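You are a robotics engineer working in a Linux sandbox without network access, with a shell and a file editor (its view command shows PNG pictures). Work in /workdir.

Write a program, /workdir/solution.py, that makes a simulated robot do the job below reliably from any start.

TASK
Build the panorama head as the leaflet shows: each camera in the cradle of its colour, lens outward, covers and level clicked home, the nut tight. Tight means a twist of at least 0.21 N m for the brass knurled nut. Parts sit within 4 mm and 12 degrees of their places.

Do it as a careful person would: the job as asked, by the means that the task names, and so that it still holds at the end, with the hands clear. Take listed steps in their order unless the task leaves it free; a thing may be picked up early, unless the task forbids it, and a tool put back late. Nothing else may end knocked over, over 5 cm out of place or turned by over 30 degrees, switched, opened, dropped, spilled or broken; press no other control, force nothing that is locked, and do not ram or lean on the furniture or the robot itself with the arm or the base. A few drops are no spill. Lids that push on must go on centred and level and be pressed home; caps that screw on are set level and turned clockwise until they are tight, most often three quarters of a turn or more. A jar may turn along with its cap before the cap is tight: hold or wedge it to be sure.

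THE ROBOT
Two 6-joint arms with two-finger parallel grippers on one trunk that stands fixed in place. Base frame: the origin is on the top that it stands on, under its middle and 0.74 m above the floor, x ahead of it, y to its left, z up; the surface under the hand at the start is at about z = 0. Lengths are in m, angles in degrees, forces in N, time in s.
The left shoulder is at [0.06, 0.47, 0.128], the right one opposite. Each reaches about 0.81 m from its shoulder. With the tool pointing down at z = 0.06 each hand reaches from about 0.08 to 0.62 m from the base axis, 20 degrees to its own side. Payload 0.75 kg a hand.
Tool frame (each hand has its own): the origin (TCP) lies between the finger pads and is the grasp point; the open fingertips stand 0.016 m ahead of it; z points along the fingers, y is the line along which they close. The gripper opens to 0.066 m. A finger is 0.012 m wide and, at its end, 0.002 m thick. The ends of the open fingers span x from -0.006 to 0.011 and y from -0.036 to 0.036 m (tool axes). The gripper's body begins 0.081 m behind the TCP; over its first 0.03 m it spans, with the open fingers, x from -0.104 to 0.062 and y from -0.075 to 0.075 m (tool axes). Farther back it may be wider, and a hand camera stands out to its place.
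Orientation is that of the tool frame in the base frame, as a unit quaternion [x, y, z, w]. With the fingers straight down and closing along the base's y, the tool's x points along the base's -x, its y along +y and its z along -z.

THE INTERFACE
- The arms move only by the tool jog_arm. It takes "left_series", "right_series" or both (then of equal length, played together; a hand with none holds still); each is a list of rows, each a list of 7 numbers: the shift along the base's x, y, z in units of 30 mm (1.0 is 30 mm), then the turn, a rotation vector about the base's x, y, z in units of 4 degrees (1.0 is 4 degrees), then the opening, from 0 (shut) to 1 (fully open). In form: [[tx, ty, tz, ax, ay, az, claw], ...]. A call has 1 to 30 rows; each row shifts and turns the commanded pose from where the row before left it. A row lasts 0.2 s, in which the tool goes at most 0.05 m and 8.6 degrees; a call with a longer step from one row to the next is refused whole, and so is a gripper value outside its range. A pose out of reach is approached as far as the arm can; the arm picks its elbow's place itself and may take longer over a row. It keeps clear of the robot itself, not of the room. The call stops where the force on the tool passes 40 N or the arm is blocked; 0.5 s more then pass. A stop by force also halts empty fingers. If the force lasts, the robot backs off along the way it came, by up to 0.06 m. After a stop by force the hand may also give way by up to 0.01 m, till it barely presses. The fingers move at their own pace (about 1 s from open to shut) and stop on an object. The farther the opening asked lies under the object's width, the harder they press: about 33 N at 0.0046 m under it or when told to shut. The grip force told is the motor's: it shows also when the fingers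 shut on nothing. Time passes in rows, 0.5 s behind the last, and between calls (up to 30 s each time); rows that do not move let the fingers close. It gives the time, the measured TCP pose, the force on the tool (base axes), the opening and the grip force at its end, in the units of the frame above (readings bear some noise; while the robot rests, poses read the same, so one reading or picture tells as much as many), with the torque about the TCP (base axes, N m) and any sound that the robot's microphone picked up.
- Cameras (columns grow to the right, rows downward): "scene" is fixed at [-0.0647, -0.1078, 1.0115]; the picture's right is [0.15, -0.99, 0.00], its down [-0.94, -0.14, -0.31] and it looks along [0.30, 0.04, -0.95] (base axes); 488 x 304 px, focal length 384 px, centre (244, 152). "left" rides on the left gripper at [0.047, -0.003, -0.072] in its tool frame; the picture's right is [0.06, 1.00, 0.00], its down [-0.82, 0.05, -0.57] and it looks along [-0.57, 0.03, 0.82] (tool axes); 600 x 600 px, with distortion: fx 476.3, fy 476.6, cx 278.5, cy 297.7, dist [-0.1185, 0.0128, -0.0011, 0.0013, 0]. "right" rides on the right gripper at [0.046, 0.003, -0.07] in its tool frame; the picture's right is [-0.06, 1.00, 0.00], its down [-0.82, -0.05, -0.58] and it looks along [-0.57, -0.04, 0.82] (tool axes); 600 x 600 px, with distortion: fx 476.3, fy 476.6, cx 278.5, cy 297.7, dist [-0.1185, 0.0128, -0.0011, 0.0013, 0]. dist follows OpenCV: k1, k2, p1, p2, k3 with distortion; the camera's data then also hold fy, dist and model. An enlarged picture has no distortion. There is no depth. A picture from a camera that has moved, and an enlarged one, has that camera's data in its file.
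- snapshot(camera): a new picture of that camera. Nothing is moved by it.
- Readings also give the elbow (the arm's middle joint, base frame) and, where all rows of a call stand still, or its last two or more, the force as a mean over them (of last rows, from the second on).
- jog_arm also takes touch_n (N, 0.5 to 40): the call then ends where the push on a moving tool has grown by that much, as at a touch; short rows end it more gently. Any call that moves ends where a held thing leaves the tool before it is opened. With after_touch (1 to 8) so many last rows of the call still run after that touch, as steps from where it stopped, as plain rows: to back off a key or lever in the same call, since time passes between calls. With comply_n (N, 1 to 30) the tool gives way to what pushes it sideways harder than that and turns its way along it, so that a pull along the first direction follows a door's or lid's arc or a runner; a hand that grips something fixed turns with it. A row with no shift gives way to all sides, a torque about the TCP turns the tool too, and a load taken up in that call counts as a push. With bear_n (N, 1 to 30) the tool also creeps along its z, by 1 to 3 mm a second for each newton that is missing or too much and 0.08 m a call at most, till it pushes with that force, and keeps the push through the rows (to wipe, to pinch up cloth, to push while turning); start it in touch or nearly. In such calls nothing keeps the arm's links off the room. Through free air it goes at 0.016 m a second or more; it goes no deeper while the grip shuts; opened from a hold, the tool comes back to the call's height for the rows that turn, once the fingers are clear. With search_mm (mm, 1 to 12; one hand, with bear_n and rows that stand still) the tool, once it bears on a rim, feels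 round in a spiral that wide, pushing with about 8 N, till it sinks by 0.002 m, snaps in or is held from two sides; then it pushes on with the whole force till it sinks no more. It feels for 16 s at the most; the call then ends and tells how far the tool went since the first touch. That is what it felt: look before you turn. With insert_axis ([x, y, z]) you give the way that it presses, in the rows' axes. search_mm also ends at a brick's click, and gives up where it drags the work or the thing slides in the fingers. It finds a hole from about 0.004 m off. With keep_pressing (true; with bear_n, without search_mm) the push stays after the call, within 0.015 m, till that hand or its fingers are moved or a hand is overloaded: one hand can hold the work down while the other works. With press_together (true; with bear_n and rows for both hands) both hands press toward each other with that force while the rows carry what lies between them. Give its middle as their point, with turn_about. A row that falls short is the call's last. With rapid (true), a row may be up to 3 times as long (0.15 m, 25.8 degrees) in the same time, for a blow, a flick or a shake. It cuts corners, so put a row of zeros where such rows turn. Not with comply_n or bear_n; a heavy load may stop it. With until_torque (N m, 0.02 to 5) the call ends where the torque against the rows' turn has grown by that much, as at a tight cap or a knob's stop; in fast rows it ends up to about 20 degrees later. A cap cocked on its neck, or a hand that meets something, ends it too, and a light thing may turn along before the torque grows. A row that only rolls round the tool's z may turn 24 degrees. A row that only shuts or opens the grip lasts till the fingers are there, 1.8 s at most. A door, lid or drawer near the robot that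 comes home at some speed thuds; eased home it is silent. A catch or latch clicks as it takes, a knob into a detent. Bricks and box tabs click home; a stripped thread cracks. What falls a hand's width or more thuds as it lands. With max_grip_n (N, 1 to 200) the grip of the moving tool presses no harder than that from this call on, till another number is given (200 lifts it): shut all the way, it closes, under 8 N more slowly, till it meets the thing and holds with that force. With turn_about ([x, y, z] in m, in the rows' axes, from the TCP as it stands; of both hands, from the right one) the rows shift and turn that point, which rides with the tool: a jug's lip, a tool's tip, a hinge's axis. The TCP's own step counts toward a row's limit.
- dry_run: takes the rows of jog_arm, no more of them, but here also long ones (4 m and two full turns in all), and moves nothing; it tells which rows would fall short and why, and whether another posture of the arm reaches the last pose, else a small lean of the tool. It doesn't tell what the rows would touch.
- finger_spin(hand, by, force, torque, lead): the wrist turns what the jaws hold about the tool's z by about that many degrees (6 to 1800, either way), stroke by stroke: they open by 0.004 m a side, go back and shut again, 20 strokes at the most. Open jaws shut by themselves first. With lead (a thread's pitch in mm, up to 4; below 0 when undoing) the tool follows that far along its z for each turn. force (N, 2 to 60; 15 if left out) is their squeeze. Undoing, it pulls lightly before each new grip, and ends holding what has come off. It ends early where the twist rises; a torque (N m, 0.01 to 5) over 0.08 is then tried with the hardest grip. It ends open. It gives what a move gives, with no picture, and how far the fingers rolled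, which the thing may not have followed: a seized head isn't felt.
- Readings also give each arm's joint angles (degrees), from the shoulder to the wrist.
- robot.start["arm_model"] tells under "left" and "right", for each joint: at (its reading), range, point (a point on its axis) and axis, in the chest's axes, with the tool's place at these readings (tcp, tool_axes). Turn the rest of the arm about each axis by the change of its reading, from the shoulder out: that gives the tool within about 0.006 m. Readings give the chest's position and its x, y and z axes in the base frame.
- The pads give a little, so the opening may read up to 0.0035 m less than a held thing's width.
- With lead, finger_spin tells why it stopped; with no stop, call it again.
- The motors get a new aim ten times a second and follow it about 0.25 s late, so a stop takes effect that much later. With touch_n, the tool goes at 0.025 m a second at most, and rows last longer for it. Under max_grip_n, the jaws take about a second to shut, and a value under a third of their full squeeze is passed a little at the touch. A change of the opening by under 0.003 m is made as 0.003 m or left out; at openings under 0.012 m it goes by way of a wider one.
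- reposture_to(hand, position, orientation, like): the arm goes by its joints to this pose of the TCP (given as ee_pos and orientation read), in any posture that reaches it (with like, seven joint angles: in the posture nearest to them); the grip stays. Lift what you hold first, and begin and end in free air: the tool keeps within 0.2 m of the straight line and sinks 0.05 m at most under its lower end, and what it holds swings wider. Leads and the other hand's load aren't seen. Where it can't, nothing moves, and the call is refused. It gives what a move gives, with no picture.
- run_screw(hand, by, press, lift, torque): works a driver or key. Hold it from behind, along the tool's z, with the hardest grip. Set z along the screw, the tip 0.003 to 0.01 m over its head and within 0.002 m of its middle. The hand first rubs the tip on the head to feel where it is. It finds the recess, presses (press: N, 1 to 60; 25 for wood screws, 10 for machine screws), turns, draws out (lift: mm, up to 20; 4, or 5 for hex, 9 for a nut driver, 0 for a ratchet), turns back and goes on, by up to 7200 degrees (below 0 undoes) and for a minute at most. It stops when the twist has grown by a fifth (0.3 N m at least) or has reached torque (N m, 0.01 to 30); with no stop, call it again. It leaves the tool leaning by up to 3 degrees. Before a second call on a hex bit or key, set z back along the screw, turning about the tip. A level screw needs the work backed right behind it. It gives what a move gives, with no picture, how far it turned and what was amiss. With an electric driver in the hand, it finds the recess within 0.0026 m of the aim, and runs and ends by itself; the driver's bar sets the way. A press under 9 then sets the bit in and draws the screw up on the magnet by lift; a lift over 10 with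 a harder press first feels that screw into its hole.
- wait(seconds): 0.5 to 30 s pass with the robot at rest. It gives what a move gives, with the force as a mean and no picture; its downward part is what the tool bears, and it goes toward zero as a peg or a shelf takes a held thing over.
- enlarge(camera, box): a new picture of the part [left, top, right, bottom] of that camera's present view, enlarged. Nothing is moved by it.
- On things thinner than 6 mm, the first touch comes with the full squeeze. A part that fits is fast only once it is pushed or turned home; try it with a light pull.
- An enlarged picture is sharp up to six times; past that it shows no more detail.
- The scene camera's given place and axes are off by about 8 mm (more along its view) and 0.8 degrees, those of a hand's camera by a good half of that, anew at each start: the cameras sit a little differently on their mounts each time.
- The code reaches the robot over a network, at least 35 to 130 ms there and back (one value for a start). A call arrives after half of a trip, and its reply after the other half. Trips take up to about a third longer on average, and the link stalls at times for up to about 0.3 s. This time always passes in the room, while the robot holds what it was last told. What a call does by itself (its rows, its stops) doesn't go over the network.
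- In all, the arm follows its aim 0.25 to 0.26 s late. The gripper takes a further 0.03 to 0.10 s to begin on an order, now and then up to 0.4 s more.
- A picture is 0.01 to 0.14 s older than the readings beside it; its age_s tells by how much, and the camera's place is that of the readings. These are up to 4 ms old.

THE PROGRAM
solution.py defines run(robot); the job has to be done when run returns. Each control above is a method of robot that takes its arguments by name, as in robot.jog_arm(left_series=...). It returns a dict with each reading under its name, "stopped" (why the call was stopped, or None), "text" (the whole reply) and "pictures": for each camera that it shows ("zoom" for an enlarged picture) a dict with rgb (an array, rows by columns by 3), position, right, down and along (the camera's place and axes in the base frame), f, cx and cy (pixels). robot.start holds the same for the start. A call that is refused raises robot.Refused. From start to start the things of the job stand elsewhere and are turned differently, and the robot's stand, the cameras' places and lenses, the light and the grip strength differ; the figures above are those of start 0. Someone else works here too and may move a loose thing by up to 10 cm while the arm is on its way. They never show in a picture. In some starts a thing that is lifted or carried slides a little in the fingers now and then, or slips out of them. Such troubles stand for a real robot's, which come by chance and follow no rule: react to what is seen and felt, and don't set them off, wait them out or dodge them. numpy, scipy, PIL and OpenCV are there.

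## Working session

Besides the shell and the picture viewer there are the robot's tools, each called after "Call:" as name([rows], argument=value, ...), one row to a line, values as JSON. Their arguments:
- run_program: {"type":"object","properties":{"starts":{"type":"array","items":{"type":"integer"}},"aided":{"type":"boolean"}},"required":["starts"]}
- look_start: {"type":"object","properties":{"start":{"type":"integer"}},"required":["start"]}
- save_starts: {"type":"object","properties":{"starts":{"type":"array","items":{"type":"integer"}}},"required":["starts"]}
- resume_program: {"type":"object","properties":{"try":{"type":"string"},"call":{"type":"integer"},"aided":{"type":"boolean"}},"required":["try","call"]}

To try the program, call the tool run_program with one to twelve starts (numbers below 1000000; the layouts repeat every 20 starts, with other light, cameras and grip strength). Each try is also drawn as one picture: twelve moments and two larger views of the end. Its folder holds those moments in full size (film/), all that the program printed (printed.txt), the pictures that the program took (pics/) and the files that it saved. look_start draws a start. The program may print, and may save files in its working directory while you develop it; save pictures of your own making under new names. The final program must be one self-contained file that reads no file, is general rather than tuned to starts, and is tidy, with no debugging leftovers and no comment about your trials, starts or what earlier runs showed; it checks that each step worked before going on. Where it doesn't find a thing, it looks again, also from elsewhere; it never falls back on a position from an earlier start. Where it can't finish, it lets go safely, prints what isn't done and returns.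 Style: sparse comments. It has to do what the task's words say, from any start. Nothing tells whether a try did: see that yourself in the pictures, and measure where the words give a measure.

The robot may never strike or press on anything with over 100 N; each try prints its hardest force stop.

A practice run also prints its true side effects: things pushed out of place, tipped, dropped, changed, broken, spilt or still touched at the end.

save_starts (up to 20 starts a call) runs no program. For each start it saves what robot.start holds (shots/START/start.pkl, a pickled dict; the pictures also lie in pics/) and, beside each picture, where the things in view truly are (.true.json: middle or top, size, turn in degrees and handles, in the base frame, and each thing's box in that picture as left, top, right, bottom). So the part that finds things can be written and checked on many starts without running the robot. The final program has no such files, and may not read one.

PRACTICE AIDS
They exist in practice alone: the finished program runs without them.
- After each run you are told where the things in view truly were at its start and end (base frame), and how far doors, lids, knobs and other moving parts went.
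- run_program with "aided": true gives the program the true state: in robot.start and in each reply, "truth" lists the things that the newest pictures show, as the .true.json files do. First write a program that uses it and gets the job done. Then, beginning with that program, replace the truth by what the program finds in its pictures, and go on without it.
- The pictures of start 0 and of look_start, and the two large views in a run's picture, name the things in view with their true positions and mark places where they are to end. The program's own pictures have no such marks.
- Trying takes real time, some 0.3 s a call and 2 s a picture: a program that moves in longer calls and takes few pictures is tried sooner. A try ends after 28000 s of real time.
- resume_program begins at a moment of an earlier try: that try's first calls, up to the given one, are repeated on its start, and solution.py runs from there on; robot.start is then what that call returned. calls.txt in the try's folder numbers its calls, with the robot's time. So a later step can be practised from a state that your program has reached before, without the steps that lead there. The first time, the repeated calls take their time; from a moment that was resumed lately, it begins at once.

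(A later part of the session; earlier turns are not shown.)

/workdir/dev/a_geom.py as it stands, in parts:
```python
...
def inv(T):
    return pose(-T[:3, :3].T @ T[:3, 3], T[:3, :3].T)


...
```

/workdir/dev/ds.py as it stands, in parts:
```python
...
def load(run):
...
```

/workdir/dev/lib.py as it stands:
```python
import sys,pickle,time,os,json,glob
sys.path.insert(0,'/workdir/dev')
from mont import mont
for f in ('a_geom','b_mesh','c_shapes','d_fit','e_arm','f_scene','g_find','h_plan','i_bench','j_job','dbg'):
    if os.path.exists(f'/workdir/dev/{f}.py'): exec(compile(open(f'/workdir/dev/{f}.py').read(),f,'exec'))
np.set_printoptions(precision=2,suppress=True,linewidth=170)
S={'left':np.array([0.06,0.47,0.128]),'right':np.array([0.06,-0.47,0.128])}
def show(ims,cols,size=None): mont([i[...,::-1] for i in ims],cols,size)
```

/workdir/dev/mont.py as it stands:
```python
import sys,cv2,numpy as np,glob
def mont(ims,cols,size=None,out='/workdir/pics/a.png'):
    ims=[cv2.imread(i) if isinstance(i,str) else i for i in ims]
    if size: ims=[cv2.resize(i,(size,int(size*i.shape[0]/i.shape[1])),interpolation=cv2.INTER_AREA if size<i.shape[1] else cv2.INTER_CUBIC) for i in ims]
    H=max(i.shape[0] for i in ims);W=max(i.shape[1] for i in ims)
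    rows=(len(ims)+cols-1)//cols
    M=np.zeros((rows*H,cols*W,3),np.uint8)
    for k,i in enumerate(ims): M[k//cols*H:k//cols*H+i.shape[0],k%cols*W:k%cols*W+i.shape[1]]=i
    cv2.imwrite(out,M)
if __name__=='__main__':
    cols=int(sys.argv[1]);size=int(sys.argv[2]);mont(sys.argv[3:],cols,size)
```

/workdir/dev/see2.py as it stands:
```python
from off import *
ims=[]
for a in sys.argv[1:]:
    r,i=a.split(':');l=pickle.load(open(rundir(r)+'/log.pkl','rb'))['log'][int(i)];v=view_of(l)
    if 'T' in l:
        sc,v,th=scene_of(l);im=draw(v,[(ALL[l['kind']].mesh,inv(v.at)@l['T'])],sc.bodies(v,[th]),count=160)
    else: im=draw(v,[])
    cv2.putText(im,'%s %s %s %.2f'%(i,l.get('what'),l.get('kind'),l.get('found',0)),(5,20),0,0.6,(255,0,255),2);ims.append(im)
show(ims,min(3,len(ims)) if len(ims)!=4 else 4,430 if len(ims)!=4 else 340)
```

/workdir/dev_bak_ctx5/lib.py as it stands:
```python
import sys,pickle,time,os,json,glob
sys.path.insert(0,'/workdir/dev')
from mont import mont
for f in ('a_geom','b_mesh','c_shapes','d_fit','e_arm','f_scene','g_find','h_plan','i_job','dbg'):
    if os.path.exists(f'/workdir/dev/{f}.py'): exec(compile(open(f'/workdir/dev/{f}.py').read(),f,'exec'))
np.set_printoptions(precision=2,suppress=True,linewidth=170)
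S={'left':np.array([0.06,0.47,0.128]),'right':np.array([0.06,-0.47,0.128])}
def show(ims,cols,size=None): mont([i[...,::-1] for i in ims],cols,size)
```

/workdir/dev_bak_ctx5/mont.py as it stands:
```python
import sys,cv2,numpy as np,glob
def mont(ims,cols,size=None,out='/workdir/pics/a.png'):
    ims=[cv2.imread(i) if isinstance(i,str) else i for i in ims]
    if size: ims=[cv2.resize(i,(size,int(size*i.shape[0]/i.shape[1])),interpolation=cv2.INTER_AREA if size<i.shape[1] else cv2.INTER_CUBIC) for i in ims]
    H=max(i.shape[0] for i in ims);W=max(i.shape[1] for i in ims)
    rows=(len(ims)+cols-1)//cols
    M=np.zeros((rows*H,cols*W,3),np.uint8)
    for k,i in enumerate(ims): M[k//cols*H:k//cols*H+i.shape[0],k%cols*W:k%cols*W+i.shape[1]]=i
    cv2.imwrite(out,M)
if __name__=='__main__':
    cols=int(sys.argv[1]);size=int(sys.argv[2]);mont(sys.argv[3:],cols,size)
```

```bash
cd /workdir; awk '$1>=462 && $1<=552' runs/028_start18/notes.txt | grep -v "twins\|approach" | cut -c1-125 | head -60; echo; awk '$1>=372 && $1<=440' runs/028_start1/notes.txt | grep "PLAN\|inspect\|settled\|grip" | cut -c1-125
```

```text
 462 pushed 24 [ 3.5  6.2 20. ] False 72.2mm
 463   ~ heard: snap None
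 463 pushed 28 [ 0.5 -0.7 18.7] True 71.5mm
 467 after #120 cover found 0.82/0 [-0.9 -1.   0.3 -0.3 -0.5  1.4]
 467 STEP the clamp 1 t=834 cpu=52
 467 PLAN the clamp right 1.10 False 7.42 30.0mm
 469 inspect #121 clamp found 0.78/0 [-0.7 -0.4 -0.5 -1.5  0.2 -0. ]
 476 settled 0.65 [-0.5 -0.2 -0.6  0.5 -0.3 -0.1] [-3.4 -2.9  0.6]
 477 grip 28.3mm 30.0mm
 479   ~ stopped in row 8 (right hand): the held thing left the tool; the commanded pose is now the measured one
 479 TROUBLE Setback('the right arm was stopped: stopped in row 8 (right hand): the held thing left the tool; the commanded p
 479 STEP the clamp 2 t=855 cpu=53
 490 stock 3 0.60 #122..124
 490 shows nut 0.77 [-0.1  0.3  0.9  1.  -0.4  0.2]
 490 candidate clamp 0.98 [ 453.4 -224.4   12.6] 0.76
 490 stock taken True
 490 PLAN the clamp right 1.15 False 7.97 30.0mm
 493 inspect #125 clamp found 0.89/0 [-0.6 -0.1 -0.4 -0.3 -0.5  0.2]
 496 settled 0.99 [-0.9 -0.4 -0.8 -0.2  0.2  0.2] [1.2 0.6 2.5]
 497 grip 28.3mm 30.0mm
 499   ~ stopped in row 26 (right hand): the held thing left the tool; the commanded pose is now the measured one
 499 TROUBLE Setback('the right arm was stopped: stopped in row 26 (right hand): the held thing left the tool; the commanded 
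 499 STEP the clamp 3 t=897 cpu=55
 512 stock 3 0.60 #126..128
 512 shows head 0.76 [-0.2 -0.1  0.4  0.   0.   0.4]
 512 shows nut 0.77 [-0.1  0.5 -0.3  0.1  0.2 -0.1]
 512 shows clamp 5.3mm [0. 0. 0. 0. 0. 0.]
 512 candidate clamp 0.45 [382.3   6.9  50.1] 82.97
 512 candidate clamp 0.29 [388.4  -4.2  48. ] 97.29
 512 candidate clamp -0.25 [399.9 -17.   23. ] 0.0mm
 512 candidate clamp 0.25 [387.1  -1.7  46.1] 99.91
 512 candidate clamp 0.42 [386.9   2.9  41.8] 81.96
 512 candidate clamp -0.25 [409.6 -26.2   9. ] 180.00
 512 stock taken True clamp
 525 stock 9 0.55 #126..134
 525 shows head 0.77 [-0.1  0.1  0.2  0.  -0.   0. ]
 525 shows nut 0.81 [-0.1  0.  -0.3  0.   1.  -0.3]
 525 shows clamp 9.9mm [0. 0. 0. 0. 0. 0.]
 525 candidate clamp 0.55 [380.3   9.   53.6] 83.44
 525 candidate clamp 0.55 [380.3   9.   53.6] 83.44
 525 candidate clamp -0.39 [390.9 -14.9  23. ] 180.00
 525 candidate clamp -0.26 [396.1 -15.7  23. ] 0.0mm
 525 stock taken True clamp
 551 stock 21 0.47 #126..146
 551 shows head 0.77 [-0.   0.   0.1  0.  -0.  -0. ]
 551 shows nut 0.80 [-0.6 -0.5  0.4  1.1  1.8 -0.4]
 551 shows clamp 9.9mm [0. 0. 0. 0. 0. 0.]
 551 candidate clamp -0.23 [372.3 517.9   9. ] 180.00
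 551 candidate clamp -0.17 [374.  514.3  29.5] 162.03
 551 candidate clamp -0.24 [401.4 509.3   9. ] 0.0mm
 551 candidate clamp -0.19 [334.1 554.1   9. ] 180.00
 551 candidate clamp -0.15 [376.1 515.3  33.1] 140.70
 551 candidate clamp -0.18 [345.9 529.6  51. ] 33.43
 551 stock taken True clamp
 551 TROUBLE Setback('it was not found')
 551 STEP the clamp 4 t=1005 cpu=78

 374 PLAN the clamp right 0.87 False 0.51 30.0mm
 376 inspect #115 clamp found 0.79/0 [ 0.3  0.2  0.  -0.1 -0.3 -0.4]
 380 settled 0.73 [ 0.4  0.4  0.8 -0.5 -0.5 -0.1] [ 1.3 -0.1  2.2]
 381 grip 32.4mm 30.0mm
 392 PLAN the clamp right 0.87 False 0.33 30.0mm
 395 inspect #119 clamp found 0.72/0 [-0.5  0.2  0.4  0.6  0.4  0.4]
 399 settled 0.67 [-0.5  0.5  0.4  0.2 -0.4 -0. ] [-0.9 -0.7  1.9]
 400 grip 32.8mm 30.0mm
 411 PLAN the clamp right 0.87 False 0.33 30.0mm
 414 inspect #123 clamp found 0.76/0 [ 1.5 -0.4  0.2 -0.1  0.   0.3]
 419 settled 0.66 [-0.1 -0.5 -0.3 -0.6 -0.2 -0. ] [-0.8 -0.2  1.2]
 420 grip 32.4mm 30.0mm
 431 PLAN the clamp right 0.91 False 0.74 30.0mm
 434 inspect #127 clamp found 0.73/0 [ 0.3 -0.8  0.6  0.  -1.3 -0.3]
```

```bash
cd /workdir/dev; python see2.py 028_start9:90 028_start9:107 028_start1:115 028_start18:121 028_start18:127 028_start18:128 2>&1 | tail -3; cat h_plan.py | sed -n '/^def grasps_of\|^class Kind/,/^$/p' | head -5; sed -n '1,/^class Thing/p' f_scene.py | sed -n '/^def solid/,$p' | head -90
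```

```text
def solid(centre, size, radius=0.0, R=None):
    """A box with rounded upright edges, given in mm."""
    return pose(np.array(centre) * MM, R), np.array(size) * MM / 2, radius * MM


def easel(foot, yaw=0.0, width=0.9, height=0.5):
    """The leaflet's board as a solid, from the middle of its lower edge."""
    at = pose([*foot, 0], rz(yaw) @ ry(-SLOPE)) @ pose([height / 2, 0, -0.05])
    return at, np.array([height / 2, width / 2, 0.05]), 0.0


def spins(count):
    return [rz(2 * math.pi * k / count) for k in range(count)]


@dataclass(eq=False)
class Kind:
    """A sort of part. Pinches are (point in mm, closing axis, width in mm, cost), rests are ways to lie,
    and twins are turns about its middle after which it looks much the same."""
    name: str
    mesh: Mesh
    solids: list
    symmetry: list
    pinches: list
    rests: list
    twins: list
    pad: tuple = tuple(PAD)

    def __post_init__(self):
        self.round = len(self.symmetry) > 8
        grasps = []
        for point, axis, width, cost in self.pinches:
            down = -EZ if abs(axis[2]) < 0.5 else EX
            for angle, flip in itertools.product(np.arange(-180, 180, 7.5) * DEG, (1, -1)):
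                z = rot(axis * angle) @ down
                R = np.array([np.cross(axis * flip, z), axis * flip, z]).T
                grasps.append((pose(np.array(point) * MM - R @ self.pad, R), width * MM, cost))
        self.grasps, self.widths, self.costs = map(np.array, zip(*grasps)) if grasps else ((), (), ())

    def resting(self, xy, R, floor=0.0):
        """The pose, turned as R, with the middle over xy and the lowest point on the floor."""
        middle = R @ self.mesh.centre
        return pose([xy[0] - middle[0], xy[1] - middle[1], floor - (self.mesh.verts @ R[2]).min()], R)


def camera_kind(colour):
    pinches = [((0, 0, 34), EX, 58, 0), ((0, 0, 24), EX, 58, 1), ((0, 0, 22), EZ, 44, 3)]
    pinches += [((x, 0, z), EY, 26, 2) for x in (-21, 21) for z in (30, 37)]
    return Kind(colour + " camera", CAMERAS[colour], [solid((0, 0, 22), (58, 26, 44), 4), solid((0, -16, 29), (23, 6, 23))],
                spins(1), pinches, [UP, rx(-90 * DEG), rx(72 * DEG), ry(90 * DEG), ry(-90 * DEG), OVER],
                [OVER, ry(math.pi), rz(math.pi)])


KINDS = {kind.name: kind for kind in [camera_kind(colour) for colour in COLOURS] + [
    Kind("cell", CELL, [solid((0, 0, 17), (32, 11, 34), 2)], spins(2),
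         [((0, 0, 31), EX, 32, 0), ((0, 0, 32.5), EX, 32, 1), ((0, 0, 31), EY, 11, 1.5), ((0, 0, 17), EZ, 34, 3)]
         + [((0, y, z), EX, 32, 1.2) for y in (-3, 3) for z in (20, 30, 32)],
         [UP, rx(90 * DEG), ry(90 * DEG), OVER], [OVER]),
    Kind("cover", COVER, [solid((0, 0, 6.5), (42, 21, 13), 3)], spins(2),
         [((0, 0, z), axis, width, cost + extra) for z, cost in ((8.5, 0), (10.5, 0.6), (6.5, 1))
          for axis, width, extra in ((EX, 42, 0), (EY, 21, 0.5))],
         [UP, rx(90 * DEG), ry(90 * DEG)], [OVER]),
    Kind("clamp", CLAMP, [solid((0, 0, 9), (30, 30, 18), 15)]
         + [solid(R @ [38, 0, 3], (50, 22, 6), 4, R) for R in map(rz, np.radians([30, 150, 270]))], spins(3),
         [((0, 0, z), rz(a * DEG) @ EX, 30, cost) for a in range(0, 60, 10) for z, cost in ((13.5, 0), (15.5, 0.8))],
         [UP, OVER], []),
    Kind("nut", NUT, [solid((0, 0, 10), (30, 30, 12), 15)], spins(24),
         [((0, 0, 11), EX, 30, 0), ((0, 0, 13), EX, 30, 0.8)], [UP, OVER, rx(90 * DEG)], [OVER], (0.3 * MM, 0, PAD[2])),
    Kind("level", LEVEL, [solid((0, 0, 11), (22, 22, 22), 11)], spins(24),
         [((0, 0, 16), EX, 22, 0), ((0, 0, 18), EX, 22, 0.8), ((0, 0, 11), EX, 22, 1)],
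         [UP, rx(90 * DEG), OVER], [OVER]),
    Kind("tube", TUBE, [solid((0, 0, 29), (28, 28, 58), 14)], spins(24),
         [((0, 0, 46), EX, 28, 0), ((0, 0, 34), EX, 28, 1)], [UP, rx(90 * DEG)], [OVER])]}
HEAD_KIND = Kind("head", HEAD, [solid((0, 0, 7), (174, 174, 14), 87), solid((0, 0, 52), (15, 15, 105), 7.5),
                                (SOCKET @ pose([0, 0, 3.5 * MM]), np.array([15.5, 15.5, 3.5]) * MM, 6 * MM)]
                 + [(at @ pose([0, 0, 6.5 * MM]), np.array([33.5, 17.5, 6.5]) * MM, 3 * MM) for at in CRADLES.values()],
                 spins(1), [], [UP], [])
TRAY_SOLIDS = ([solid((0, 0, 2), (208, 268, 4))] + [solid((x, 0, 4.5), (5, 268, 9)) for x in (-102, 102)]
               + [solid((0, y, 4.5), (208, 5, 9)) for y in (-132, 132)])
HOLDER_SOLIDS = [(at @ pose([0, 0, 5 * MM]), np.array([24.3, 13.9, 5]) * MM, 2 * MM) for at in HOLDERS]
TRAY_KINDS = [Kind(name, TRAYS[name], TRAY_SOLIDS + extra, spins(1), [], [UP], [])
              for name, extra in (("camera tray", HOLDER_SOLIDS), ("parts tray", []))]


@dataclass(eq=False)
class Thing:
```

View /workdir/pics/a.png

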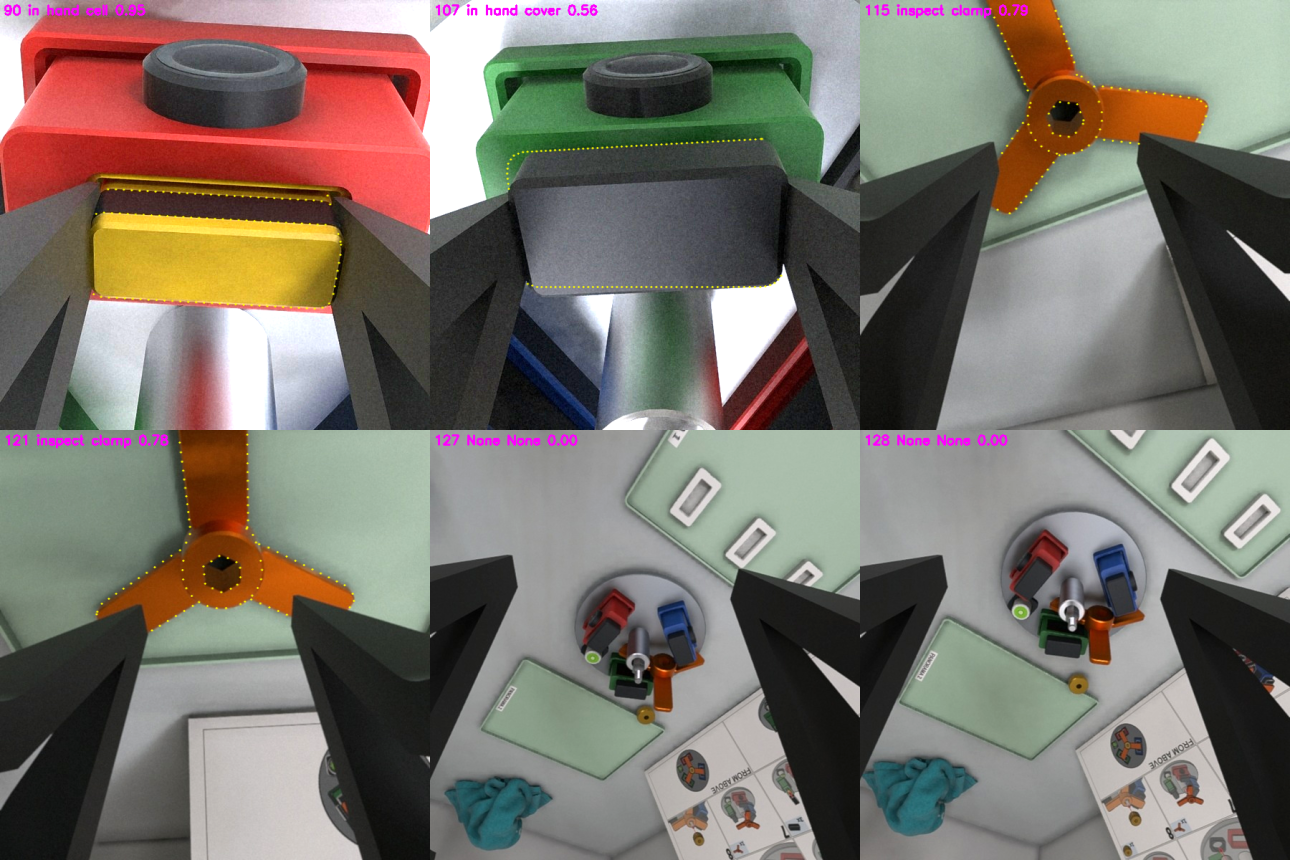

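```bash
cd /workdir; for d in runs/027* runs/028*; do echo "$d: $(awk '/PLAN the clamp/{p=1} /PLAN the nut/{p=0} p&&/ grip /{printf "%s ",$3} p&&/in hand/&&!s{s=1; print}' $d/notes.txt | cut -c1-120)"; done; python - <<'E'
import pickle,numpy as np
for run,lo,hi in (('028_start1',380,383),('028_start1',437,441),('028_start18',476,480),('028_start18',496,500),('028_start9',322,327)):
  d=pickle.load(open('runs/%s/log.pkl'%run,'rb')); a='left' if run.endswith('9') else 'right'
  for i,(n,k,r) in enumerate(d['calls']):
    c=i+d['first']+1
    if lo<=c<=hi and n=='jog_arm':
        t={x['name']:x for x in r.get('truth') or []}
        print(run[4:],c,len(k.get(a+'_series',[])),round(k.get(a+'_series',[[0]*7])[-1][6],2),k.get('max_grip_n'),r.get(a+'_ee_pos'),r.get(a+'_opening'),r.get(a+'_grasp_force'),r.get(a+'_ft_force'),round(r['time'],1))
E
```

```text
runs/027_start0: 28.8mm  421 in hand #120 clamp found 0.84/85 [ 1.9  0.2  1.5  0.3 -1.2  7.2]
runs/027_start14: 29.6mm  459 in hand #132 clamp found 0.67/137 [ 0.4  1.5 -0.2  0.5  0.5 -9.1]
runs/027_start2: 28.3mm  381 in hand #118 clamp found 0.63/92 [ 0.6 -0.8  0.4  0.1  0.1 -0.1]
runs/027_start8: 28.4mm  488 in hand #140 clamp found 0.81/83 [ 0.1 -0.6 -0.4 -0.2 -0.1 -0.1]
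runs/028_start1: 32.4mm 32.8mm 32.4mm 28.5mm  446 in hand #128 clamp found 0.85/78 [ 0.1  0.5  0.7  0.4  0.6 -0.3]
runs/028_start13: 32.9mm 32.9mm 32.9mm 28.4mm  483 in hand #131 clamp found 0.79/78 [ 0.1 -0.2  0.4  0.2  0.4  0. ]
runs/028_start18: 28.3mm 28.3mm 
runs/028_start19: 28.5mm  421 in hand #120 clamp found 0.83/145 [-0.4  1.  -0.1  0.1 -0.1 -0.1]
runs/028_start3: 28.5mm  416 in hand #117 clamp found 0.82/144 [ 0.4  0.6  0.1 -0.   0.1 -0.3]
runs/028_start9: 
start1 380 2 0.67 None [0.4018, -0.2331, 0.0306] 0.0441 0.0 [1.3, -0.1, 2.2] 716.7
start1 381 2 0.0 18.0 [0.4016, -0.2339, 0.0294] 0.0324 15.6 [-1.9, -0.2, 4.2] 718.3
start1 382 2 0.67 None [0.4013, -0.2342, 0.0293] 0.0445 0.0 [-1.8, -0.7, 1.0] 719.5
start1 383 0 0 None [0.4012, -0.2344, 0.029] 0.0445 0.1 [-2.2, -0.7, 1.2] 721.3
start1 437 3 0.67 None [0.3956, -0.2306, 0.034] 0.0429 0.1 [1.9, 0.8, 2.4] 821.5
start1 438 2 0.67 None [0.3945, -0.231, 0.0294] 0.0429 0.1 [1.1, 2.3, 2.5] 822.5
start1 439 2 0.67 None [0.3953, -0.2322, 0.029] 0.0429 0.1 [-1.4, -0.4, 1.9] 823.5
start1 440 2 0.67 None [0.3962, -0.231, 0.0287] 0.0429 0.1 [-1.1, 0.1, 1.9] 824.5
start1 441 2 0.67 None [0.3962, -0.231, 0.0285] 0.0429 0.0 [-1.8, -1.4, 1.5] 825.5
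start18 476 2 0.67 None [0.4474, -0.233, 0.0298] 0.0437 0.0 [-3.4, -2.9, 0.6] 849.6
start18 477 2 0.0 18.0 [0.4489, -0.2322, 0.0302] 0.0283 17.1 [-3.9, -3.1, 0.0] 851.6
start18 478 4 0.0 None [0.4487, -0.2307, 0.0479] 0.0283 17.3 [0.3, 0.4, -5.2] 853.0
start18 479 28 0.0 None [0.4541, -0.2269, 0.1465] 0.0 6.5 [-1.5, -0.9, -1.3] 855.8
start18 480 0 0 None [0.4542, -0.2268, 0.1467] 0.0 7.2 [-2.2, -1.0, 0.0] 857.6
start18 496 2 0.67 None [0.452, -0.2213, 0.0285] 0.0439 0.1 [1.2, 0.6, 2.5] 887.5
start18 497 2 0.0 18.0 [0.4521, -0.2217, 0.0281] 0.0283 16.9 [0.4, -0.6, 5.8] 889.1
start18 498 4 0.0 None [0.452, -0.2216, 0.0421] 0.0283 17.4 [-0.4, -0.8, -4.7] 890.4
start18 499 26 0.0 None [0.3428, 0.0101, 0.1609] 0.0 0.0 [2.8, 5.0, 1.9] 897.0
start18 500 0 0 None [0.3429, 0.0099, 0.1609] 0.0 0.0 [-0.6, -1.1, -0.6] 898.8
start9 322 5 0.0 None [0.2966, -0.0064, 0.0782] 0.0312 17.0 [-1.9, 4.0, 8.4] 617.6
start9 324 5 0.0 None [0.2967, -0.0065, 0.0783] 0.0312 17.1 [-0.9, 1.5, 4.9] 619.4
start9 325 2 0.61 None [0.297, -0.0075, 0.0792] 0.0342 0.0 [-0.9, 0.6, -0.8] 620.3
start9 326 6 0.61 None [0.2971, -0.0072, 0.0791] 0.0399 0.0 [1.4, -3.2, 1.5] 622.4
start9 327 6 0.61 None [0.2972, -0.0075, 0.1203] 0.0402 0.1 [0.2, 0.2, -3.7] 624.2
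```

```bash
cd /workdir; for d in runs/027* runs/028*; do echo "$d: $(awk '/ grip /{s=1} s&&/in hand/{s=0; print}' $d/notes.txt | sed 's/.*#[0-9]* //; s/ camera//; s/found [^ ]* //; s/[][]//g' | awk '{d=sqrt($2*$2+$3*$3+$4*$4); r=sqrt($5*$5+$6*$6+$7*$7); printf "%s %.1f/%.0f, ", substr($1,1,3), d, r}')"; done; cd dev; cat > f3.py <<'E'
from lib import *
for d in sorted(glob.glob('/workdir/runs/02[78]*')):
    L=pickle.load(open(d+'/log.pkl','rb'))['log']
    l=next((l for l in L if l.get('kind')=='clamp' and l['what']=='in hand'),None)
    if l:
        f=lambda T:(np.degrees(np.arctan2(*(inv(T)@l['tool'])[[1,0],1]))+30)%60-30
        print(d[-11:],'planned %.0f seen %.0f'%(f(l['T0']),f(l['T'])),l['opening'],end=' | ')
E
python f3.py; echo; awk '$1>=483 && $1<=575' ../runs/028_start13/notes.txt | grep -v "twins\|approach\|shows\| base " | cut -c1-125 | head -42
```

```text
runs/027_start0: tub 0.1/0, lev 0.3/0, blu 0.6/0, gre 0.9/0, red 0.3/1, cel 1.7/1, cel 0.5/0, cel 0.8/1, cel 0.6/0, cel 0.8/0, cov 0.4/4, cov 0.1/1, cov 0.3/1, cla 2.4/7, nut 0.7/0, 
runs/027_start14: tub 3.0/1, lev 1.7/1, lev 1.4/0, blu 1.4/0, gre 0.3/0, gre 1.1/1, red 0.4/0, cel 0.3/0, cel 0.3/0, cel 0.9/0, cel 0.4/1, cov 1.0/3, cov 0.9/1, cov 1.5/0, cla 1.6/9, nut 0.7/0, 
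runs/027_start2: tub 0.7/1, lev 0.8/0, blu 0.3/0, gre 0.8/0, red 0.2/0, cel 0.5/1, cel 0.9/1, cel 0.6/0, cov 0.5/3, cov 0.5/1, cov 0.4/1, cla 1.1/0, nut 0.8/1, 
runs/027_start8: tub 1.3/1, lev 0.8/1, lev 0.8/0, blu 0.8/1, gre 4.5/1, red 0.4/1, cel 0.6/1, cel 0.9/0, cel 0.6/1, cov 0.5/3, cov 0.6/1, cov 0.6/1, cla 0.7/0, nut 0.6/0, 
runs/028_start1: tub 1.5/1, lev 0.9/0, blu 1.0/0, gre 1.3/1, red 0.9/0, cel 1.0/1, cel 1.5/1, cel 1.3/1, cov 0.6/6, cov 1.6/0, cov 1.1/1, cla 0.9/1, nut 0.8/1, 
runs/028_start13: tub 0.9/0, lev 0.4/1, blu 0.1/0, gre 1.6/0, red 0.5/0, cel 1.0/2, cel 0.5/1, cel 0.5/0, cel 0.7/1, cov 1.1/3, cov 0.5/0, cov 0.2/0, cla 0.5/0, nut 0.2/1, 
runs/028_start18: tub 0.6/0, lev 0.6/0, blu 4.7/3, blu 9.6/3, gre 0.6/0, red 0.6/0, cel 1.2/0, cel 0.9/1, cel 0.7/1, cov 0.8/1, cov 0.3/1, cov 0.5/0, 
runs/028_start19: tub 4.8/1, lev 0.9/0, blu 0.7/0, gre 0.3/0, red 0.8/0, cel 1.3/0, cel 0.6/0, cel 0.4/0, cov 0.9/4, cov 0.5/2, cov 1.0/0, cov 1.0/1, cla 1.1/0, nut 0.9/0, nut 0.7/1, 
runs/028_start3: tub 2.8/1, lev 0.4/0, blu 0.4/0, gre 1.0/0, red 0.5/1, cel 0.6/0, cel 0.5/0, cel 0.7/1, cov 0.5/2, cov 0.7/1, cov 0.5/0, cla 0.7/0, nut 0.4/0, nut 0.6/1, 
runs/028_start9: tub 0.3/0, lev 0.8/0, blu 0.8/0, gre 0.4/0, gre 0.4/0, red 0.5/0, cel 0.8/0, cel 0.3/0, cel 0.2/0, cov 0.4/1, cov 0.5/1, 
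/027_start0 planned 10 seen 3 0.0288 | 027_start14 planned -10 seen -0 0.0286 | /027_start2 planned -0 seen -0 0.0283 | /027_start8 planned -0 seen -0 0.0284 | /028_start1 planned -0 seen 0 0.0285 | 028_start13 planned -0 seen -0 0.0284 | 028_start19 planned 0 seen 0 0.0285 | /028_start3 planned -0 seen 0 0.0285 | 
 483 in hand #131 clamp found 0.79/78 [ 0.1 -0.2  0.4  0.2  0.4  0. ]
 483 head #132 head found 0.89/103 [ 0.2 -0.9 -0.6  0.  -0.  -0.1]
 485 in hand #133 clamp found 0.76/79 [-0.  -0.1  0.3  0.5  0.1  0.1]
 485 head #134 head found 0.93/103 [-0.2  0.3 -0.1 -0.  -0.  -0. ]
 490 aimed 0.88 39.2mm [ 0.1 -0.2 39.2  1.1 -0.4 -0.2]
 491 entered 32.8mm [-0.5 -0.8 32.8  0.5  0.1 -0.2] [-1.3 -1.3  0.1]
 492 entered 25.7mm [-1.3 -1.6 25.7 -0.4  0.7 -0.2] [-5.  -7.3 -2.4]
 495 down 0.6mm [ 0.5  0.1  0.6  0.  -0.  -0.1] [2.6 3.2 8.5]
 497 in hand #135 clamp found 0.81/77 [-0.1  0.3 -0.1  0.3  0.2  0. ]
 497 borne 7 0.2mm [ 0.1 -0.4  0.2  0.5 -0.1 -0.1] [ 0.8  0.9 12.8] False
 501 after #136 clamp found 0.55/0 [-0.4 -0.4 -0.7 -0.3 -0.2  0. ]
 501 TROUBLE Setback('it is not seen in its seat')
 501 STEP the clamp 5 t=927 cpu=61
 512 stock 3 0.60 #137..139
 512 candidate clamp -0.38 [388.4 -52.8  23. ] 0.0mm
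 512 candidate clamp -0.26 [376.1  -8.7  23. ] 180.00
 512 candidate clamp -27.4mm [394.  -53.6  50.3] 95.47
 512 candidate clamp -0.24 [369.6   7.3  23. ] 0.0mm
 512 stock taken True clamp
 525 stock 9 0.55 #137..145
 525 candidate clamp -103.8mm [382.1 -31.8  45.3] 165.45
 525 candidate clamp -0.17 [383.2 -30.9  47. ] 142.93
 525 candidate clamp -0.17 [383.2 -29.8  51.1] 59.68
 525 stock taken True clamp
 551 stock 21 0.47 #137..157
 551 candidate clamp -0.18 [359.1 453.9   9. ] 180.00
 551 candidate clamp -0.22 [359.8 453.    9. ] 0.0mm
 551 candidate clamp -0.18 [359.5 454.6   9. ] 180.00
 551 candidate clamp -0.23 [358.8 453.1   9. ] 0.0mm
 551 candidate clamp -0.25 [368.7 441.    9. ] 180.00
 551 stock taken True clamp
 551 TROUBLE Setback('it was not found')
 551 STEP the clamp 6 t=1032 cpu=79
```

```bash
cd /workdir/dev; sed -n '/^def raised/,$p' h_plan.py | tail -n +15
```

```text
class Stances:
    """The cost of each grasp of a thing at one pose, for one arm. Collisions are checked on demand.

    With entry, the thing is set down from that far above; without, it is picked up."""

    def __init__(self, arm, thing, T, obstacles, entry=None, symmetry=None, grasps=None, upright=25 * DEG):
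        self.arm, self.thing, self.obstacles, self.entry = arm, thing, obstacles, entry
        self.least = 1 * MM if grasps is None else -3 * MM
        kind = thing.kind
        self.poses = np.array([T @ pose(R=R) for R in symmetry or kind.symmetry])
        self.widths = kind.widths if grasps is None else np.full(len(grasps), arm.opening + 1.5 * MM)
        self.tools = self.poses[:, None] @ (kind.grasps if grasps is None else grasps)
        lean = np.arccos(np.clip(-self.tools[..., 2, 2], -1, 1))
        self.cost = np.where(lean < 64 * DEG, (lean / upright) ** 2 + (self.tools[..., 2, 1] / 0.3) ** 2, np.inf)
        some = np.isfinite(self.cost)
        angles = [arm.model.rough_joints(T) for T in self.course(self.tools[some])]
        self.cost[some] += np.max([posture_cost(q) for q in angles], 0)
        self.cost[some] += np.where(np.ptp(angles, axis=0)[:, 5] < math.pi, 0, np.inf)
        self.openings = {}

    def course(self, tool):
        """The tool at the thing, and at the ends of its straight ways in and out."""
        above, back = tool.copy(), tool.copy()
        if self.entry is not None:
            above[..., 2, 3] += self.entry + 4 * MM
            return [tool, above]
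        above[..., 2, 3] += 20 * MM
        back[..., :3, 3] -= tool[..., :3, 2] * 40 * MM
        return [tool, above, back]

    def checked(self, grasp):
        """Whether the best way to take that grasp has been checked before; if not, it is now."""
        index = (int(self.cost[:, grasp].argmin()), grasp)
        if index in self.openings:
            return True
        self.openings[index], penalty = self.check(index)
        self.cost[index] += penalty
        return False

    def check(self, index):
        arm, (tool, *ends), width = self.arm, self.course(self.tools[index]), self.widths[index[1]]
        angles = [arm.solve(T) for T in [tool] + ends]
        if any(q is None for q in angles):
            return width, np.inf
        shut = hand_points(width, body=False)
        room = self.obstacles.clearance(apply(tool, shut[0]), shut[1])
        for at, half, radius in self.thing.solids(self.poses[index[0]])[1:]:
            room = min(room, Obstacles([(at, half, radius)]).clearance(apply(tool, shut[0])))
        way = [tool] + [nudged(tool, gap(tool, end) * t) for end in ends for t in (0.25, 0.6, 1)]
        for q in angles[1:]:
            high = raised(arm, q, shut[0][::12], CRUISE)
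            way += [arm.model.tool(q + (high - q) * t) for t in (0.3, 0.65, 1)]
        best = (width, np.inf)
        for spare, extra in ((14 * MM, 0), (8 * MM, 0.5)) if self.entry is None else ((8 * MM, 0),):
            opening = min(OPENING, width + spare)
            points, padding = hand_points(opening)
            least = room
            for T in way:
                if least > self.least:
                    least = min(least, self.obstacles.clearance(apply(T, points), padding))
            penalty = extra + (max(4.5 * MM - least, 0) / (2 * MM)) ** 2 if least > self.least else np.inf
            if penalty < best[1]:
                best = (opening, penalty)
            if penalty < 0.5:
                break
        eye = (ends[-1] @ arm.model.mount)[:3, 3]
        sight = np.linspace(eye, apply(tool, PAD), 12)[:8]
        return best[0], best[1] + (max(25 * MM - self.obstacles.clearance(sight), 0) / (12 * MM)) ** 2

    def choice(self, grasp):
        """The thing's pose, the tool's pose and the opening for the best way to take a grasp."""
        index = (int(self.cost[:, grasp].argmin()), grasp)
        return self.poses[index[0]], self.tools[index], self.openings[index]


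def best_grasp(stances, costs=0.0, limit=np.inf):
    """The grasp that suits all stances best, and its cost."""
    while True:
        total = costs + sum(s.cost.min(0) for s in stances)
        grasp = int(total.argmin())
        if not total[grasp] < limit:
            return None, np.inf
        if all(s.checked(grasp) for s in stances):
            return grasp, float(total[grasp])


@dataclass
class Leg:
    """One carry: an arm, its stances for picking, a grasp, and where to set down if not at the goal."""
    cost: float
    arm: Arm = None
    pick: Stances = None
    grasp: int = None
    stopover: np.ndarray = None


def free_spots(obstacles, kind):
    """Up to three clear places on the table, near where both arms reach."""
    spots = plan_grid((0.14, 0.45), (-0.39, 0.4), 6 * MM, 0.03).reshape(-1, 3)
    spots = spots[obstacles.distances(spots).min(0) > kind.mesh.radius + 22 * MM, :2]
    chosen = []
    for xy in sorted(spots, key=lambda xy: norm((xy - [0.2, 0]) * [1, 1.5])):
        if len(chosen) < 3 and all(norm(xy - other) > 0.07 for other in chosen):
            chosen.append(xy)
    return chosen


def plan_carry(scene, thing, step, shunned):
    """The first leg of the best way to bring a thing to its seat, by way of a stopover if need be."""
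    kind, arms, obstacles = thing.kind, scene.arms, scene.obstacles([thing])
    picks = [Stances(arm, thing, thing.T, obstacles, upright=35 * DEG) for arm in arms]
    for pick, (arm, tool) in itertools.product(picks, shunned):
        if arm is pick.arm and norm(tool[:3, 3] - thing.middle) < 0.05:
            pick.cost += 3 * ((pick.tools[..., :3, :3] * tool[:3, :3]).sum((-1, -2)) > 2.8)
    places = [Stances(arm, thing, step.goal_for(arm), obstacles, step.entry, upright=step.upright) for arm in arms]
    best = Leg(np.inf)
    for pick, place in zip(picks, places):
        grasp, cost = best_grasp([pick, place], kind.costs, best.cost)
        if grasp is not None:
            best = Leg(cost, pick.arm, pick, grasp)
    detour = 5.0
    if best.cost < detour + 2:
        return best
    for rests in (kind.rests[:1], [R for R in kind.rests if abs(R[2, 2]) < 0.1]):
        turning = not rests or rests[0] is not UP
        if turning and (best.arm or tilt_of(thing.T) < 100 * DEG):
            break
        headings = spins(1 if kind.round and not turning else 12)
        for xy, R, heading in itertools.product(free_spots(obstacles, kind), rests, headings):
            stop = kind.resting(xy, heading @ R)
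            second = 0.0 if turning else min(best_grasp(
                [Stances(place.arm, thing, stop, obstacles, upright=35 * DEG), place], kind.costs, best.cost - detour)[1]
                for place in places)
            for pick in picks if second + detour < best.cost else ():
                down = Stances(pick.arm, thing, stop, obstacles, 5 * MM, upright=35 * DEG)
                grasp, first = best_grasp([pick, down], kind.costs, best.cost - detour - second)
                if grasp is not None:
                    best = Leg(first + second + detour, pick.arm, pick, grasp, stop)
    return best


def plan_landing(scene, thing, goal, entry, upright):
    """The cost and the best of the equal poses in which a thing, as it is held, can reach a goal."""
    options = Stances(thing.parent, thing, goal, scene.obstacles(), entry, grasps=inv(thing.local)[None], upright=upright)
    grasp, cost = best_grasp([options])
    return cost, None if grasp is None else options.choice(0)[0]


def plan_stop(scene, thing):
    """Where a held thing can be put down, upright if that can be."""
    kind, best = thing.kind, (np.inf, None)
    for rest, xy, heading in itertools.product(kind.rests, free_spots(scene.obstacles(), kind), spins(8)):
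        extra = 0 if rest is UP else 6
        if extra < best[0] and abs(rest[2, 2] % 1 - 0.5) > 0.4:
            cost, stop = plan_landing(scene, thing, kind.resting(xy, heading @ rest), 5 * MM, 35 * DEG)
            best = min(best, (cost + extra, stop), key=lambda option: option[0])
    return best[1]
```

```bash
cd /workdir/dev; sed -n '/^FLAT/,$p' g_find.py | sed '/^def find_leaflet/,/^$/d' | head -250
```

```text
FLAT = spread(np.array([4, 4, 0.5]) * MM, np.array([0.1, 0.1, 3]) * DEG)
NEAR = spread(np.array([2, 2, 0.5]) * MM, np.array([1, 1, 3]) * DEG)
LAYERS = PAINTS[:PAINT["finger"]] + ("edge", "tray")


def evidence(view):
    """At half size, how far each pixel speaks for or against each paint and an edge, from -1 to 1."""
    rgb = cv2.resize(view.rgb, None, fx=0.5, fy=0.5, interpolation=cv2.INTER_AREA)
    like = {paint: likeness(rgb, paint, view.light) for paint in LAYERS[:PAINT["bore"]]}
    peak, grey = rgb.max(2) / view.light, rgb.mean(2)
    like["brass"] = like["knurl"] = np.maximum(like["brass"], like["knurl"])
    like["yellow"] *= np.clip((peak - 0.28) / 0.15, 0, 1)
    like["black"] = np.maximum(like["black"], np.clip((0.42 - peak) / 0.15, 0, 1) * (1 - like["green"] - like["blue"]))
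    around = cv2.medianBlur(np.clip(grey, 0, 255).astype(np.uint8), 41) + 5.0
    like["white"] *= 0.45 + 0.55 * np.clip((grey / around - 1.02) / 0.1, 0, 1)
    like["steel"] = 0.25 + 0.25 * like["steel"]
    like["bore"] = np.clip((0.62 - grey / view.light) / 0.25, 0, 1)
    logs = np.log(cv2.GaussianBlur(rgb, (0, 0), 0.7) + 20)
    slope = np.hypot(cv2.Sobel(logs, -1, 1, 0), cv2.Sobel(logs, -1, 0, 1)).max(2) / 8
    like["edge"] = 0.25 + 0.75 * np.clip((slope - 0.015) / 0.05, 0, 1)
    green = cv2.GaussianBlur(logs[..., 1] - (logs[..., 0] + logs[..., 2]) / 2, (0, 0), 1.2)
    like["tray"] = np.clip((green - 0.02) / 0.04, 0, 1)
    return np.array([np.round(200 * like[layer] - 100) for layer in LAYERS], np.int8)


def directions(count):
    k = np.arange(count) + 0.5
    z, turn = 1 - 2 * k / count, k * math.pi * (3 - math.sqrt(5))
    return np.c_[np.sqrt(1 - z * z) * np.cos(turn), np.sqrt(1 - z * z) * np.sin(turn), z]


WAYS = directions(240)


@functools.cache
def aspects(mesh):
    """For each way of looking at a mesh: points on it about its centre, their layers and the area of each."""
    distance, size = 0.35, 48
    view = View(dict(rgb=np.zeros((4 * size, 4 * size, 3)), f=1.85 * size * distance / mesh.radius, cx=2 * size, cy=2 * size,
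                     right=EX, down=EY, along=EZ, position=np.zeros(3)))
    rays = view.rays(np.mgrid[:size, :size].reshape(2, -1).T * 4.0)
    points, layers, areas = [], [], []
    for way in WAYS:
        R = rot(unit(np.cross(way, -EZ)) * math.acos(-way[2]))
        T = pose(distance * EZ - R @ mesh.centre, R)
        backdrop = Backdrop([(mesh, T)])
        depth, paint, body = backdrop.cast(rays)
        hits = np.flatnonzero(body == 0)
        some = hits[(np.arange(64) * 0.618034 % 1 * len(hits)).astype(int)]
        rim = contour(view, mesh, T, backdrop, 64).points
        points.append(np.vstack([apply(inv(T), rays[some] * depth[some, None]), rim[np.arange(32) * len(rim) // 32]]) - mesh.centre)
        layers.append(np.r_[paint[some], [LAYERS.index("edge")] * 32])
        area = len(hits) * (4 * distance / view.f) ** 2
        areas.append(np.r_[[area / 64] * 64, [math.sqrt(area) * 10 * MM / 32] * 32])
    return np.array(points, np.float32), np.array(layers), np.array(areas, np.float32) / MM ** 2


def full_score(mesh):
    _, layers, areas = aspects(mesh)
    return (areas * np.select([layers == PAINT["white"], layers == PAINT["steel"]], [0.4, 0], 1)).sum(1).mean()


def rotations(vectors):
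    angle = np.linalg.norm(vectors, axis=1)[:, None, None] + 1e-9
    K = np.cross(vectors[:, None], -UP) / angle
    return UP + np.sin(angle) * K + (1 - np.cos(angle)) * K @ K


class Search:
    """Finds things in a set of calibrated pictures."""

    def __init__(self, scene, views):
        self.scene, self.views = scene, views
        self.random = np.random.default_rng(len(views))
        fixtures = [apply(at, np.vstack([oblong(2 * half[0], 2 * half[1], radius, z) for z in np.linspace(-half[2], half[2], 25)]))
                    for at, half, radius in scene.fixtures]
        for view in views:
            fingers = [apply(view.tool @ pose([0, side * view.opening / 2, 0]), mesh.verts) for side, mesh in FINGERS.items()]
            view.free = (self.cover(view, fingers + fixtures, 4) == 0).astype(np.float32)
            view.evidence = evidence(view) * (view.free > 0)

    @staticmethod
    def cover(view, hulls, margin):
        """A mask, at half size, of the hulls of sets of points."""
        mask, eye = np.zeros(view.size[::-1] // 2, np.uint8), inv(view.at)
        for points in hulls:
            X = apply(eye, points)
            X = X[X[:, 2] > 0.005]
            if len(X) > 2:
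                cv2.fillConvexPoly(mask, cv2.convexHull(np.clip(view.project(X) / 2, -9999, 9999).astype(np.int32)), 1)
        return cv2.dilate(mask, np.ones((2 * margin + 1, 2 * margin + 1)))

    def hide(self, thing):
        """A known thing may hide any other, and its own colours and edges speak for no other."""
        mesh, T = thing.kind.mesh, thing.T
        corners = apply(T, mesh.verts)[mesh.tris]
        floor = np.isin(mesh.labels, [PAINT["steel"], PAINT["tray"]]) & (corners[:, 0, 2] < 0.02) & (mesh.normals[:, 2] > 0.99)
        for view in self.views:
            shown = (mesh.normals @ apply(inv(T), view.at[:3, 3]) > mesh.levels) & ~floor
            for label in set(mesh.labels[shown]):
                mask = self.cover(view, corners[shown & (mesh.labels == label)], 1) > 0
                own = {PAINTS[label], "edge", "bore", "white"} | (WARM if PAINTS[label] in WARM else set())
                own |= {"black"} if PAINTS[label] not in ("white", "tray") else set()
                view.evidence[:, mask] = np.maximum(view.evidence[:, mask], 0) * [[layer not in own] for layer in LAYERS]

    def votes(self, grid, layer):
        """How well the pictures agree that a layer shows at the points of a grid."""
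        total, count = np.zeros((2, *grid.shape[:2]), np.float32)
        for view in self.views:
            X = apply(inv(view.at), grid)
            u, v = np.moveaxis((view.project(X) / 2 - 0.25).astype(np.float32), -1, 0)
            image = view.evidence[LAYERS.index(layer)].astype(np.float32) / 100
            weight = (X[..., 2] > 0.03) * np.minimum(0.35 / np.linalg.norm(X, axis=-1), 1) ** 2
            total += cv2.remap(image, u, v, cv2.INTER_LINEAR) * weight
            count += cv2.remap(view.free, u, v, cv2.INTER_LINEAR) * weight
        return total / (count + 0.7)

    def witnesses(self, middle, radius, count):
        """The pictures that show a place best."""
        def worth(view):
            X = apply(inv(view.at), middle + 0.7 * radius * WAYS[::12])
            uv = view.project(X)
            uv = uv[view.inside(uv, 1) & (X[:, 2] > 0.03)].astype(int) // 2
            return (view.free[uv[:, 1], uv[:, 0]].sum() / len(X)) ** 2 * min(0.3 / norm(X[0]), 1.2)
        ranked = sorted(((worth(view), k) for k, view in enumerate(self.views)), reverse=True)
        return [self.views[k] for value, k in ranked[:count] if value > 0.12]

    def find_trays(self):
        step = 3 * MM
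        grid = plan_grid((0, 0.7), (-0.5, 0.5), 6 * MM, step)
        votes, found = self.votes(grid, "tray"), []
        insets = np.array([-16, -6, -2, 2, 6, 16, 40])
        rings = np.array([outline(oblong(1, 1, 0, 0, 1)[::2], 0.07) * [213 - 2 * d, 273 - 2 * d, 0] for d in insets]) * MM

        def score(middles, turns):
            places = (rings.reshape(-1, 3) @ turns.transpose(0, 2, 1) + middles[:, None] - grid[0, 0]) / step
            values = cv2.remap(votes, *places[..., 1::-1].astype(np.float32).transpose(2, 0, 1), cv2.INTER_LINEAR)
            return (values.reshape(len(turns), len(insets), -1).mean(2) * np.sign(insets)).mean(1)

        broad = cv2.GaussianBlur(votes + 1, (0, 0), 0.06 / step, borderType=cv2.BORDER_CONSTANT)
        for _ in TRAY_KINDS:
            seed = grid[np.unravel_index(broad.argmax(), broad.shape)]
            middles = (seed + self.random.normal(0, 0.015, (360, 3))) * [1, 1, 0]
            middle, R, value = self.climb(score, middles, np.array(spins(360)), True)
            if value > 0.4:
                found.append(pose(middle, R))
            broad[np.linalg.norm(grid - middle, axis=2) < 0.22] = 0
        frames = np.array([apply(at, oblong(42, 21, 2, 10) * MM) for at in HOLDERS])
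        options = [(self.votes(apply(T @ pose(R=R), frames), "tray").mean(), k, T @ pose(R=R))
                   for k, T in enumerate(found) for R in spins(2)]
        _, first, holding = min(options, key=lambda option: option[0], default=(0, 0, None))
        self.scene.trays = [Thing(TRAY_KINDS[0], holding) if k == first else Thing(TRAY_KINDS[1], T) for k, T in enumerate(found)]

    def seeds(self, kind, count):
        """Points where the kind's colours show from all sides."""
        grids = np.array([plan_grid((-0.05, 0.66), (-0.56, 0.56), z * MM, 4 * MM) for z in (8, 16, 26, 40, 60)])
        allowed = Obstacles([self.scene.leaflet]).distances(grids.reshape(-1, 3))[0].reshape(grids.shape[:3]) > 2 * MM
        for layer in MARKS[kind.name]:
            votes = np.array([cv2.GaussianBlur(self.votes(grid, layer), (0, 0), 2.5 if layer == "edge" else 1.0)
                              for grid in grids]) + 1
            if layer == "bore":
                votes -= np.array([cv2.GaussianBlur(plane, (0, 0), 5) for plane in votes]) - 0.3
            votes *= allowed
            for _ in range(count):
                index = np.unravel_index(votes.argmax(), votes.shape)
                if votes[index] > 1:
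                    yield grids[index]
                votes[:, np.linalg.norm(grids[0, ..., :2] - grids[index][:2], axis=2) < 16 * MM] = 0

    def scores(self, mesh, middles, turns, views):
        """The area, in square mm, that speaks for each pose less what speaks against it."""
        points, layers, areas = aspects(mesh)
        total = 0.0
        for view in views:
            eye = inv(view.at)
            way = (((view.at[:3, 3] - middles)[:, None] @ turns)[:, 0] @ WAYS.T).argmax(1)
            X = points[way] @ (eye[:3, :3] @ turns).transpose(0, 2, 1).astype(np.float32) + apply(eye, middles)[:, None]
            uv = view.project(X)
            u, v = np.moveaxis((np.clip(uv, 0, view.size - 1) / 2 + 0.25).astype(int), -1, 0)
            total = total + (view.evidence[layers[way], v, u] * view.inside(uv) * areas[way]).sum(1)
        return total / (100 * len(views))

    def climb(self, score, middles, turns, level):
        """Improves many poses by random steps and keeps the best; level ones only slide and spin."""
        scores = score(middles, turns)
        for size in np.geomspace(1, 0.15, 16):
            keep = np.argsort(-scores)[:max(24, int(0.7 * len(scores)))]
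            middles, turns, scores = middles[keep], turns[keep], scores[keep]
            for _ in range(1 + 50 // len(keep)):
                steps = self.random.normal(0, size, (len(keep), 6)) * ([1, 1, 0, 0, 0, 1] if level else 1)
                steps *= self.random.random((len(keep), 2)).repeat(3, 1)
                moved, turned = middles + steps[:, :3] * 6 * MM, rotations(steps[:, 3:] * 14 * DEG) @ turns
                new = score(moved, turned)
                up = new > scores
                middles[up], turns[up], scores[up] = moved[up], turned[up], new[up]
        best = scores.argmax()
        return middles[best], turns[best], scores[best]

    def judge(self, kind, guess, views, doubt):
        """Fits a guess to the outlines; returns its merit, from 0 to about 1, and the thing."""
        middle, R, _ = guess
        thing = Thing(kind, pose(middle - R @ kind.mesh.centre, R))
        found = self.scene.fuse(views, thing, doubt, 3 * MM)
        share = self.scores(kind.mesh, thing.middle[None], thing.T[None, :3, :3], views)[0] / full_score(kind.mesh)
        sunk = max(0.0, -apply(thing.T, kind.mesh.verts)[:, 2].min() - 2 * MM)
        return 0.65 * found + 0.35 * min(share, 1) - max(0.0, 0.55 - found) - sunk / (20 * MM), thing

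    def identify(self, kind, seed):
        """The likeliest way in which a kind lies at a place, and its merit."""
        mesh, views = kind.mesh, self.witnesses(seed, kind.mesh.radius, 6)
        if len(views) < 2:
            return 0.0, None
        score = functools.partial(self.scores, mesh, views=views)
        guesses = []
        for rest in kind.rests:
            middles = np.tile(apply(kind.resting(seed, rest, self.scene.floor(seed[:2])), mesh.centre), (72, 1))
            middles[24:, :2] += self.random.normal(0, 0.3 * mesh.radius, (48, 2))
            guesses.append(self.climb(score, middles, np.array([R @ rest for R in spins(24)] * 3), True))
        top = max(guesses, key=lambda guess: guess[2])
        options = []
        for k, guess in enumerate(guesses):
            if guess is top or guess[2] > 0.7 * top[2]:
                merit, thing = self.judge(kind, guess, views, spread(np.array([3, 3, 0.4]) * MM, np.array([0.5, 0.5, 8]) * DEG))
                options.append((merit + 0.04, thing))
        if max(merit for merit, _ in options) < 0.92:
            loose = [top]
            for _ in range(3):
                turns = rotations(WAYS[self.random.integers(len(WAYS), size=500)] * self.random.random((500, 1)) ** 0.4 * math.pi)
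                middles = top[0] + (seed - top[0]) * self.random.random((500, 1)) + self.random.normal(0, 2 * MM, (500, 3))
                loose.append(self.climb(score, middles, turns, False))
            options += [self.judge(kind, guess, views, spread(4 * MM, 10 * DEG)) for guess in loose]
        merit, best = max(options, key=lambda option: option[0])
        if merit < 0.3:
            return merit, best
        self.scene.untwin(views, best, NEAR, 3 * MM, 0.0)
        lead = best.lead
        merit, best = self.judge(kind, (best.middle, best.T[:3, :3], merit), views, NEAR)
        best.lead = lead
        mistakes = sum(other is kind and norm(place - best.middle) < 15 * MM for other, place in self.scene.mirages)
        return merit - 0.1 * mistakes, best

    def taken(self, point):
        parts = [s for thing in self.scene.things for s in thing.solids()]
        return bool(parts) and Obstacles(parts).distances(point[None]).min() < 2 * MM

    def find(self, kind, count, least):
        """Adds up to so many things of a kind to the scene; returns where doubtful ones may lie."""
        doubtful = []
        for seed in self.seeds(kind, 2 * count + 4):
            merit, thing = (0.0, None) if count == 0 or self.taken(seed) else self.identify(kind, seed)
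```

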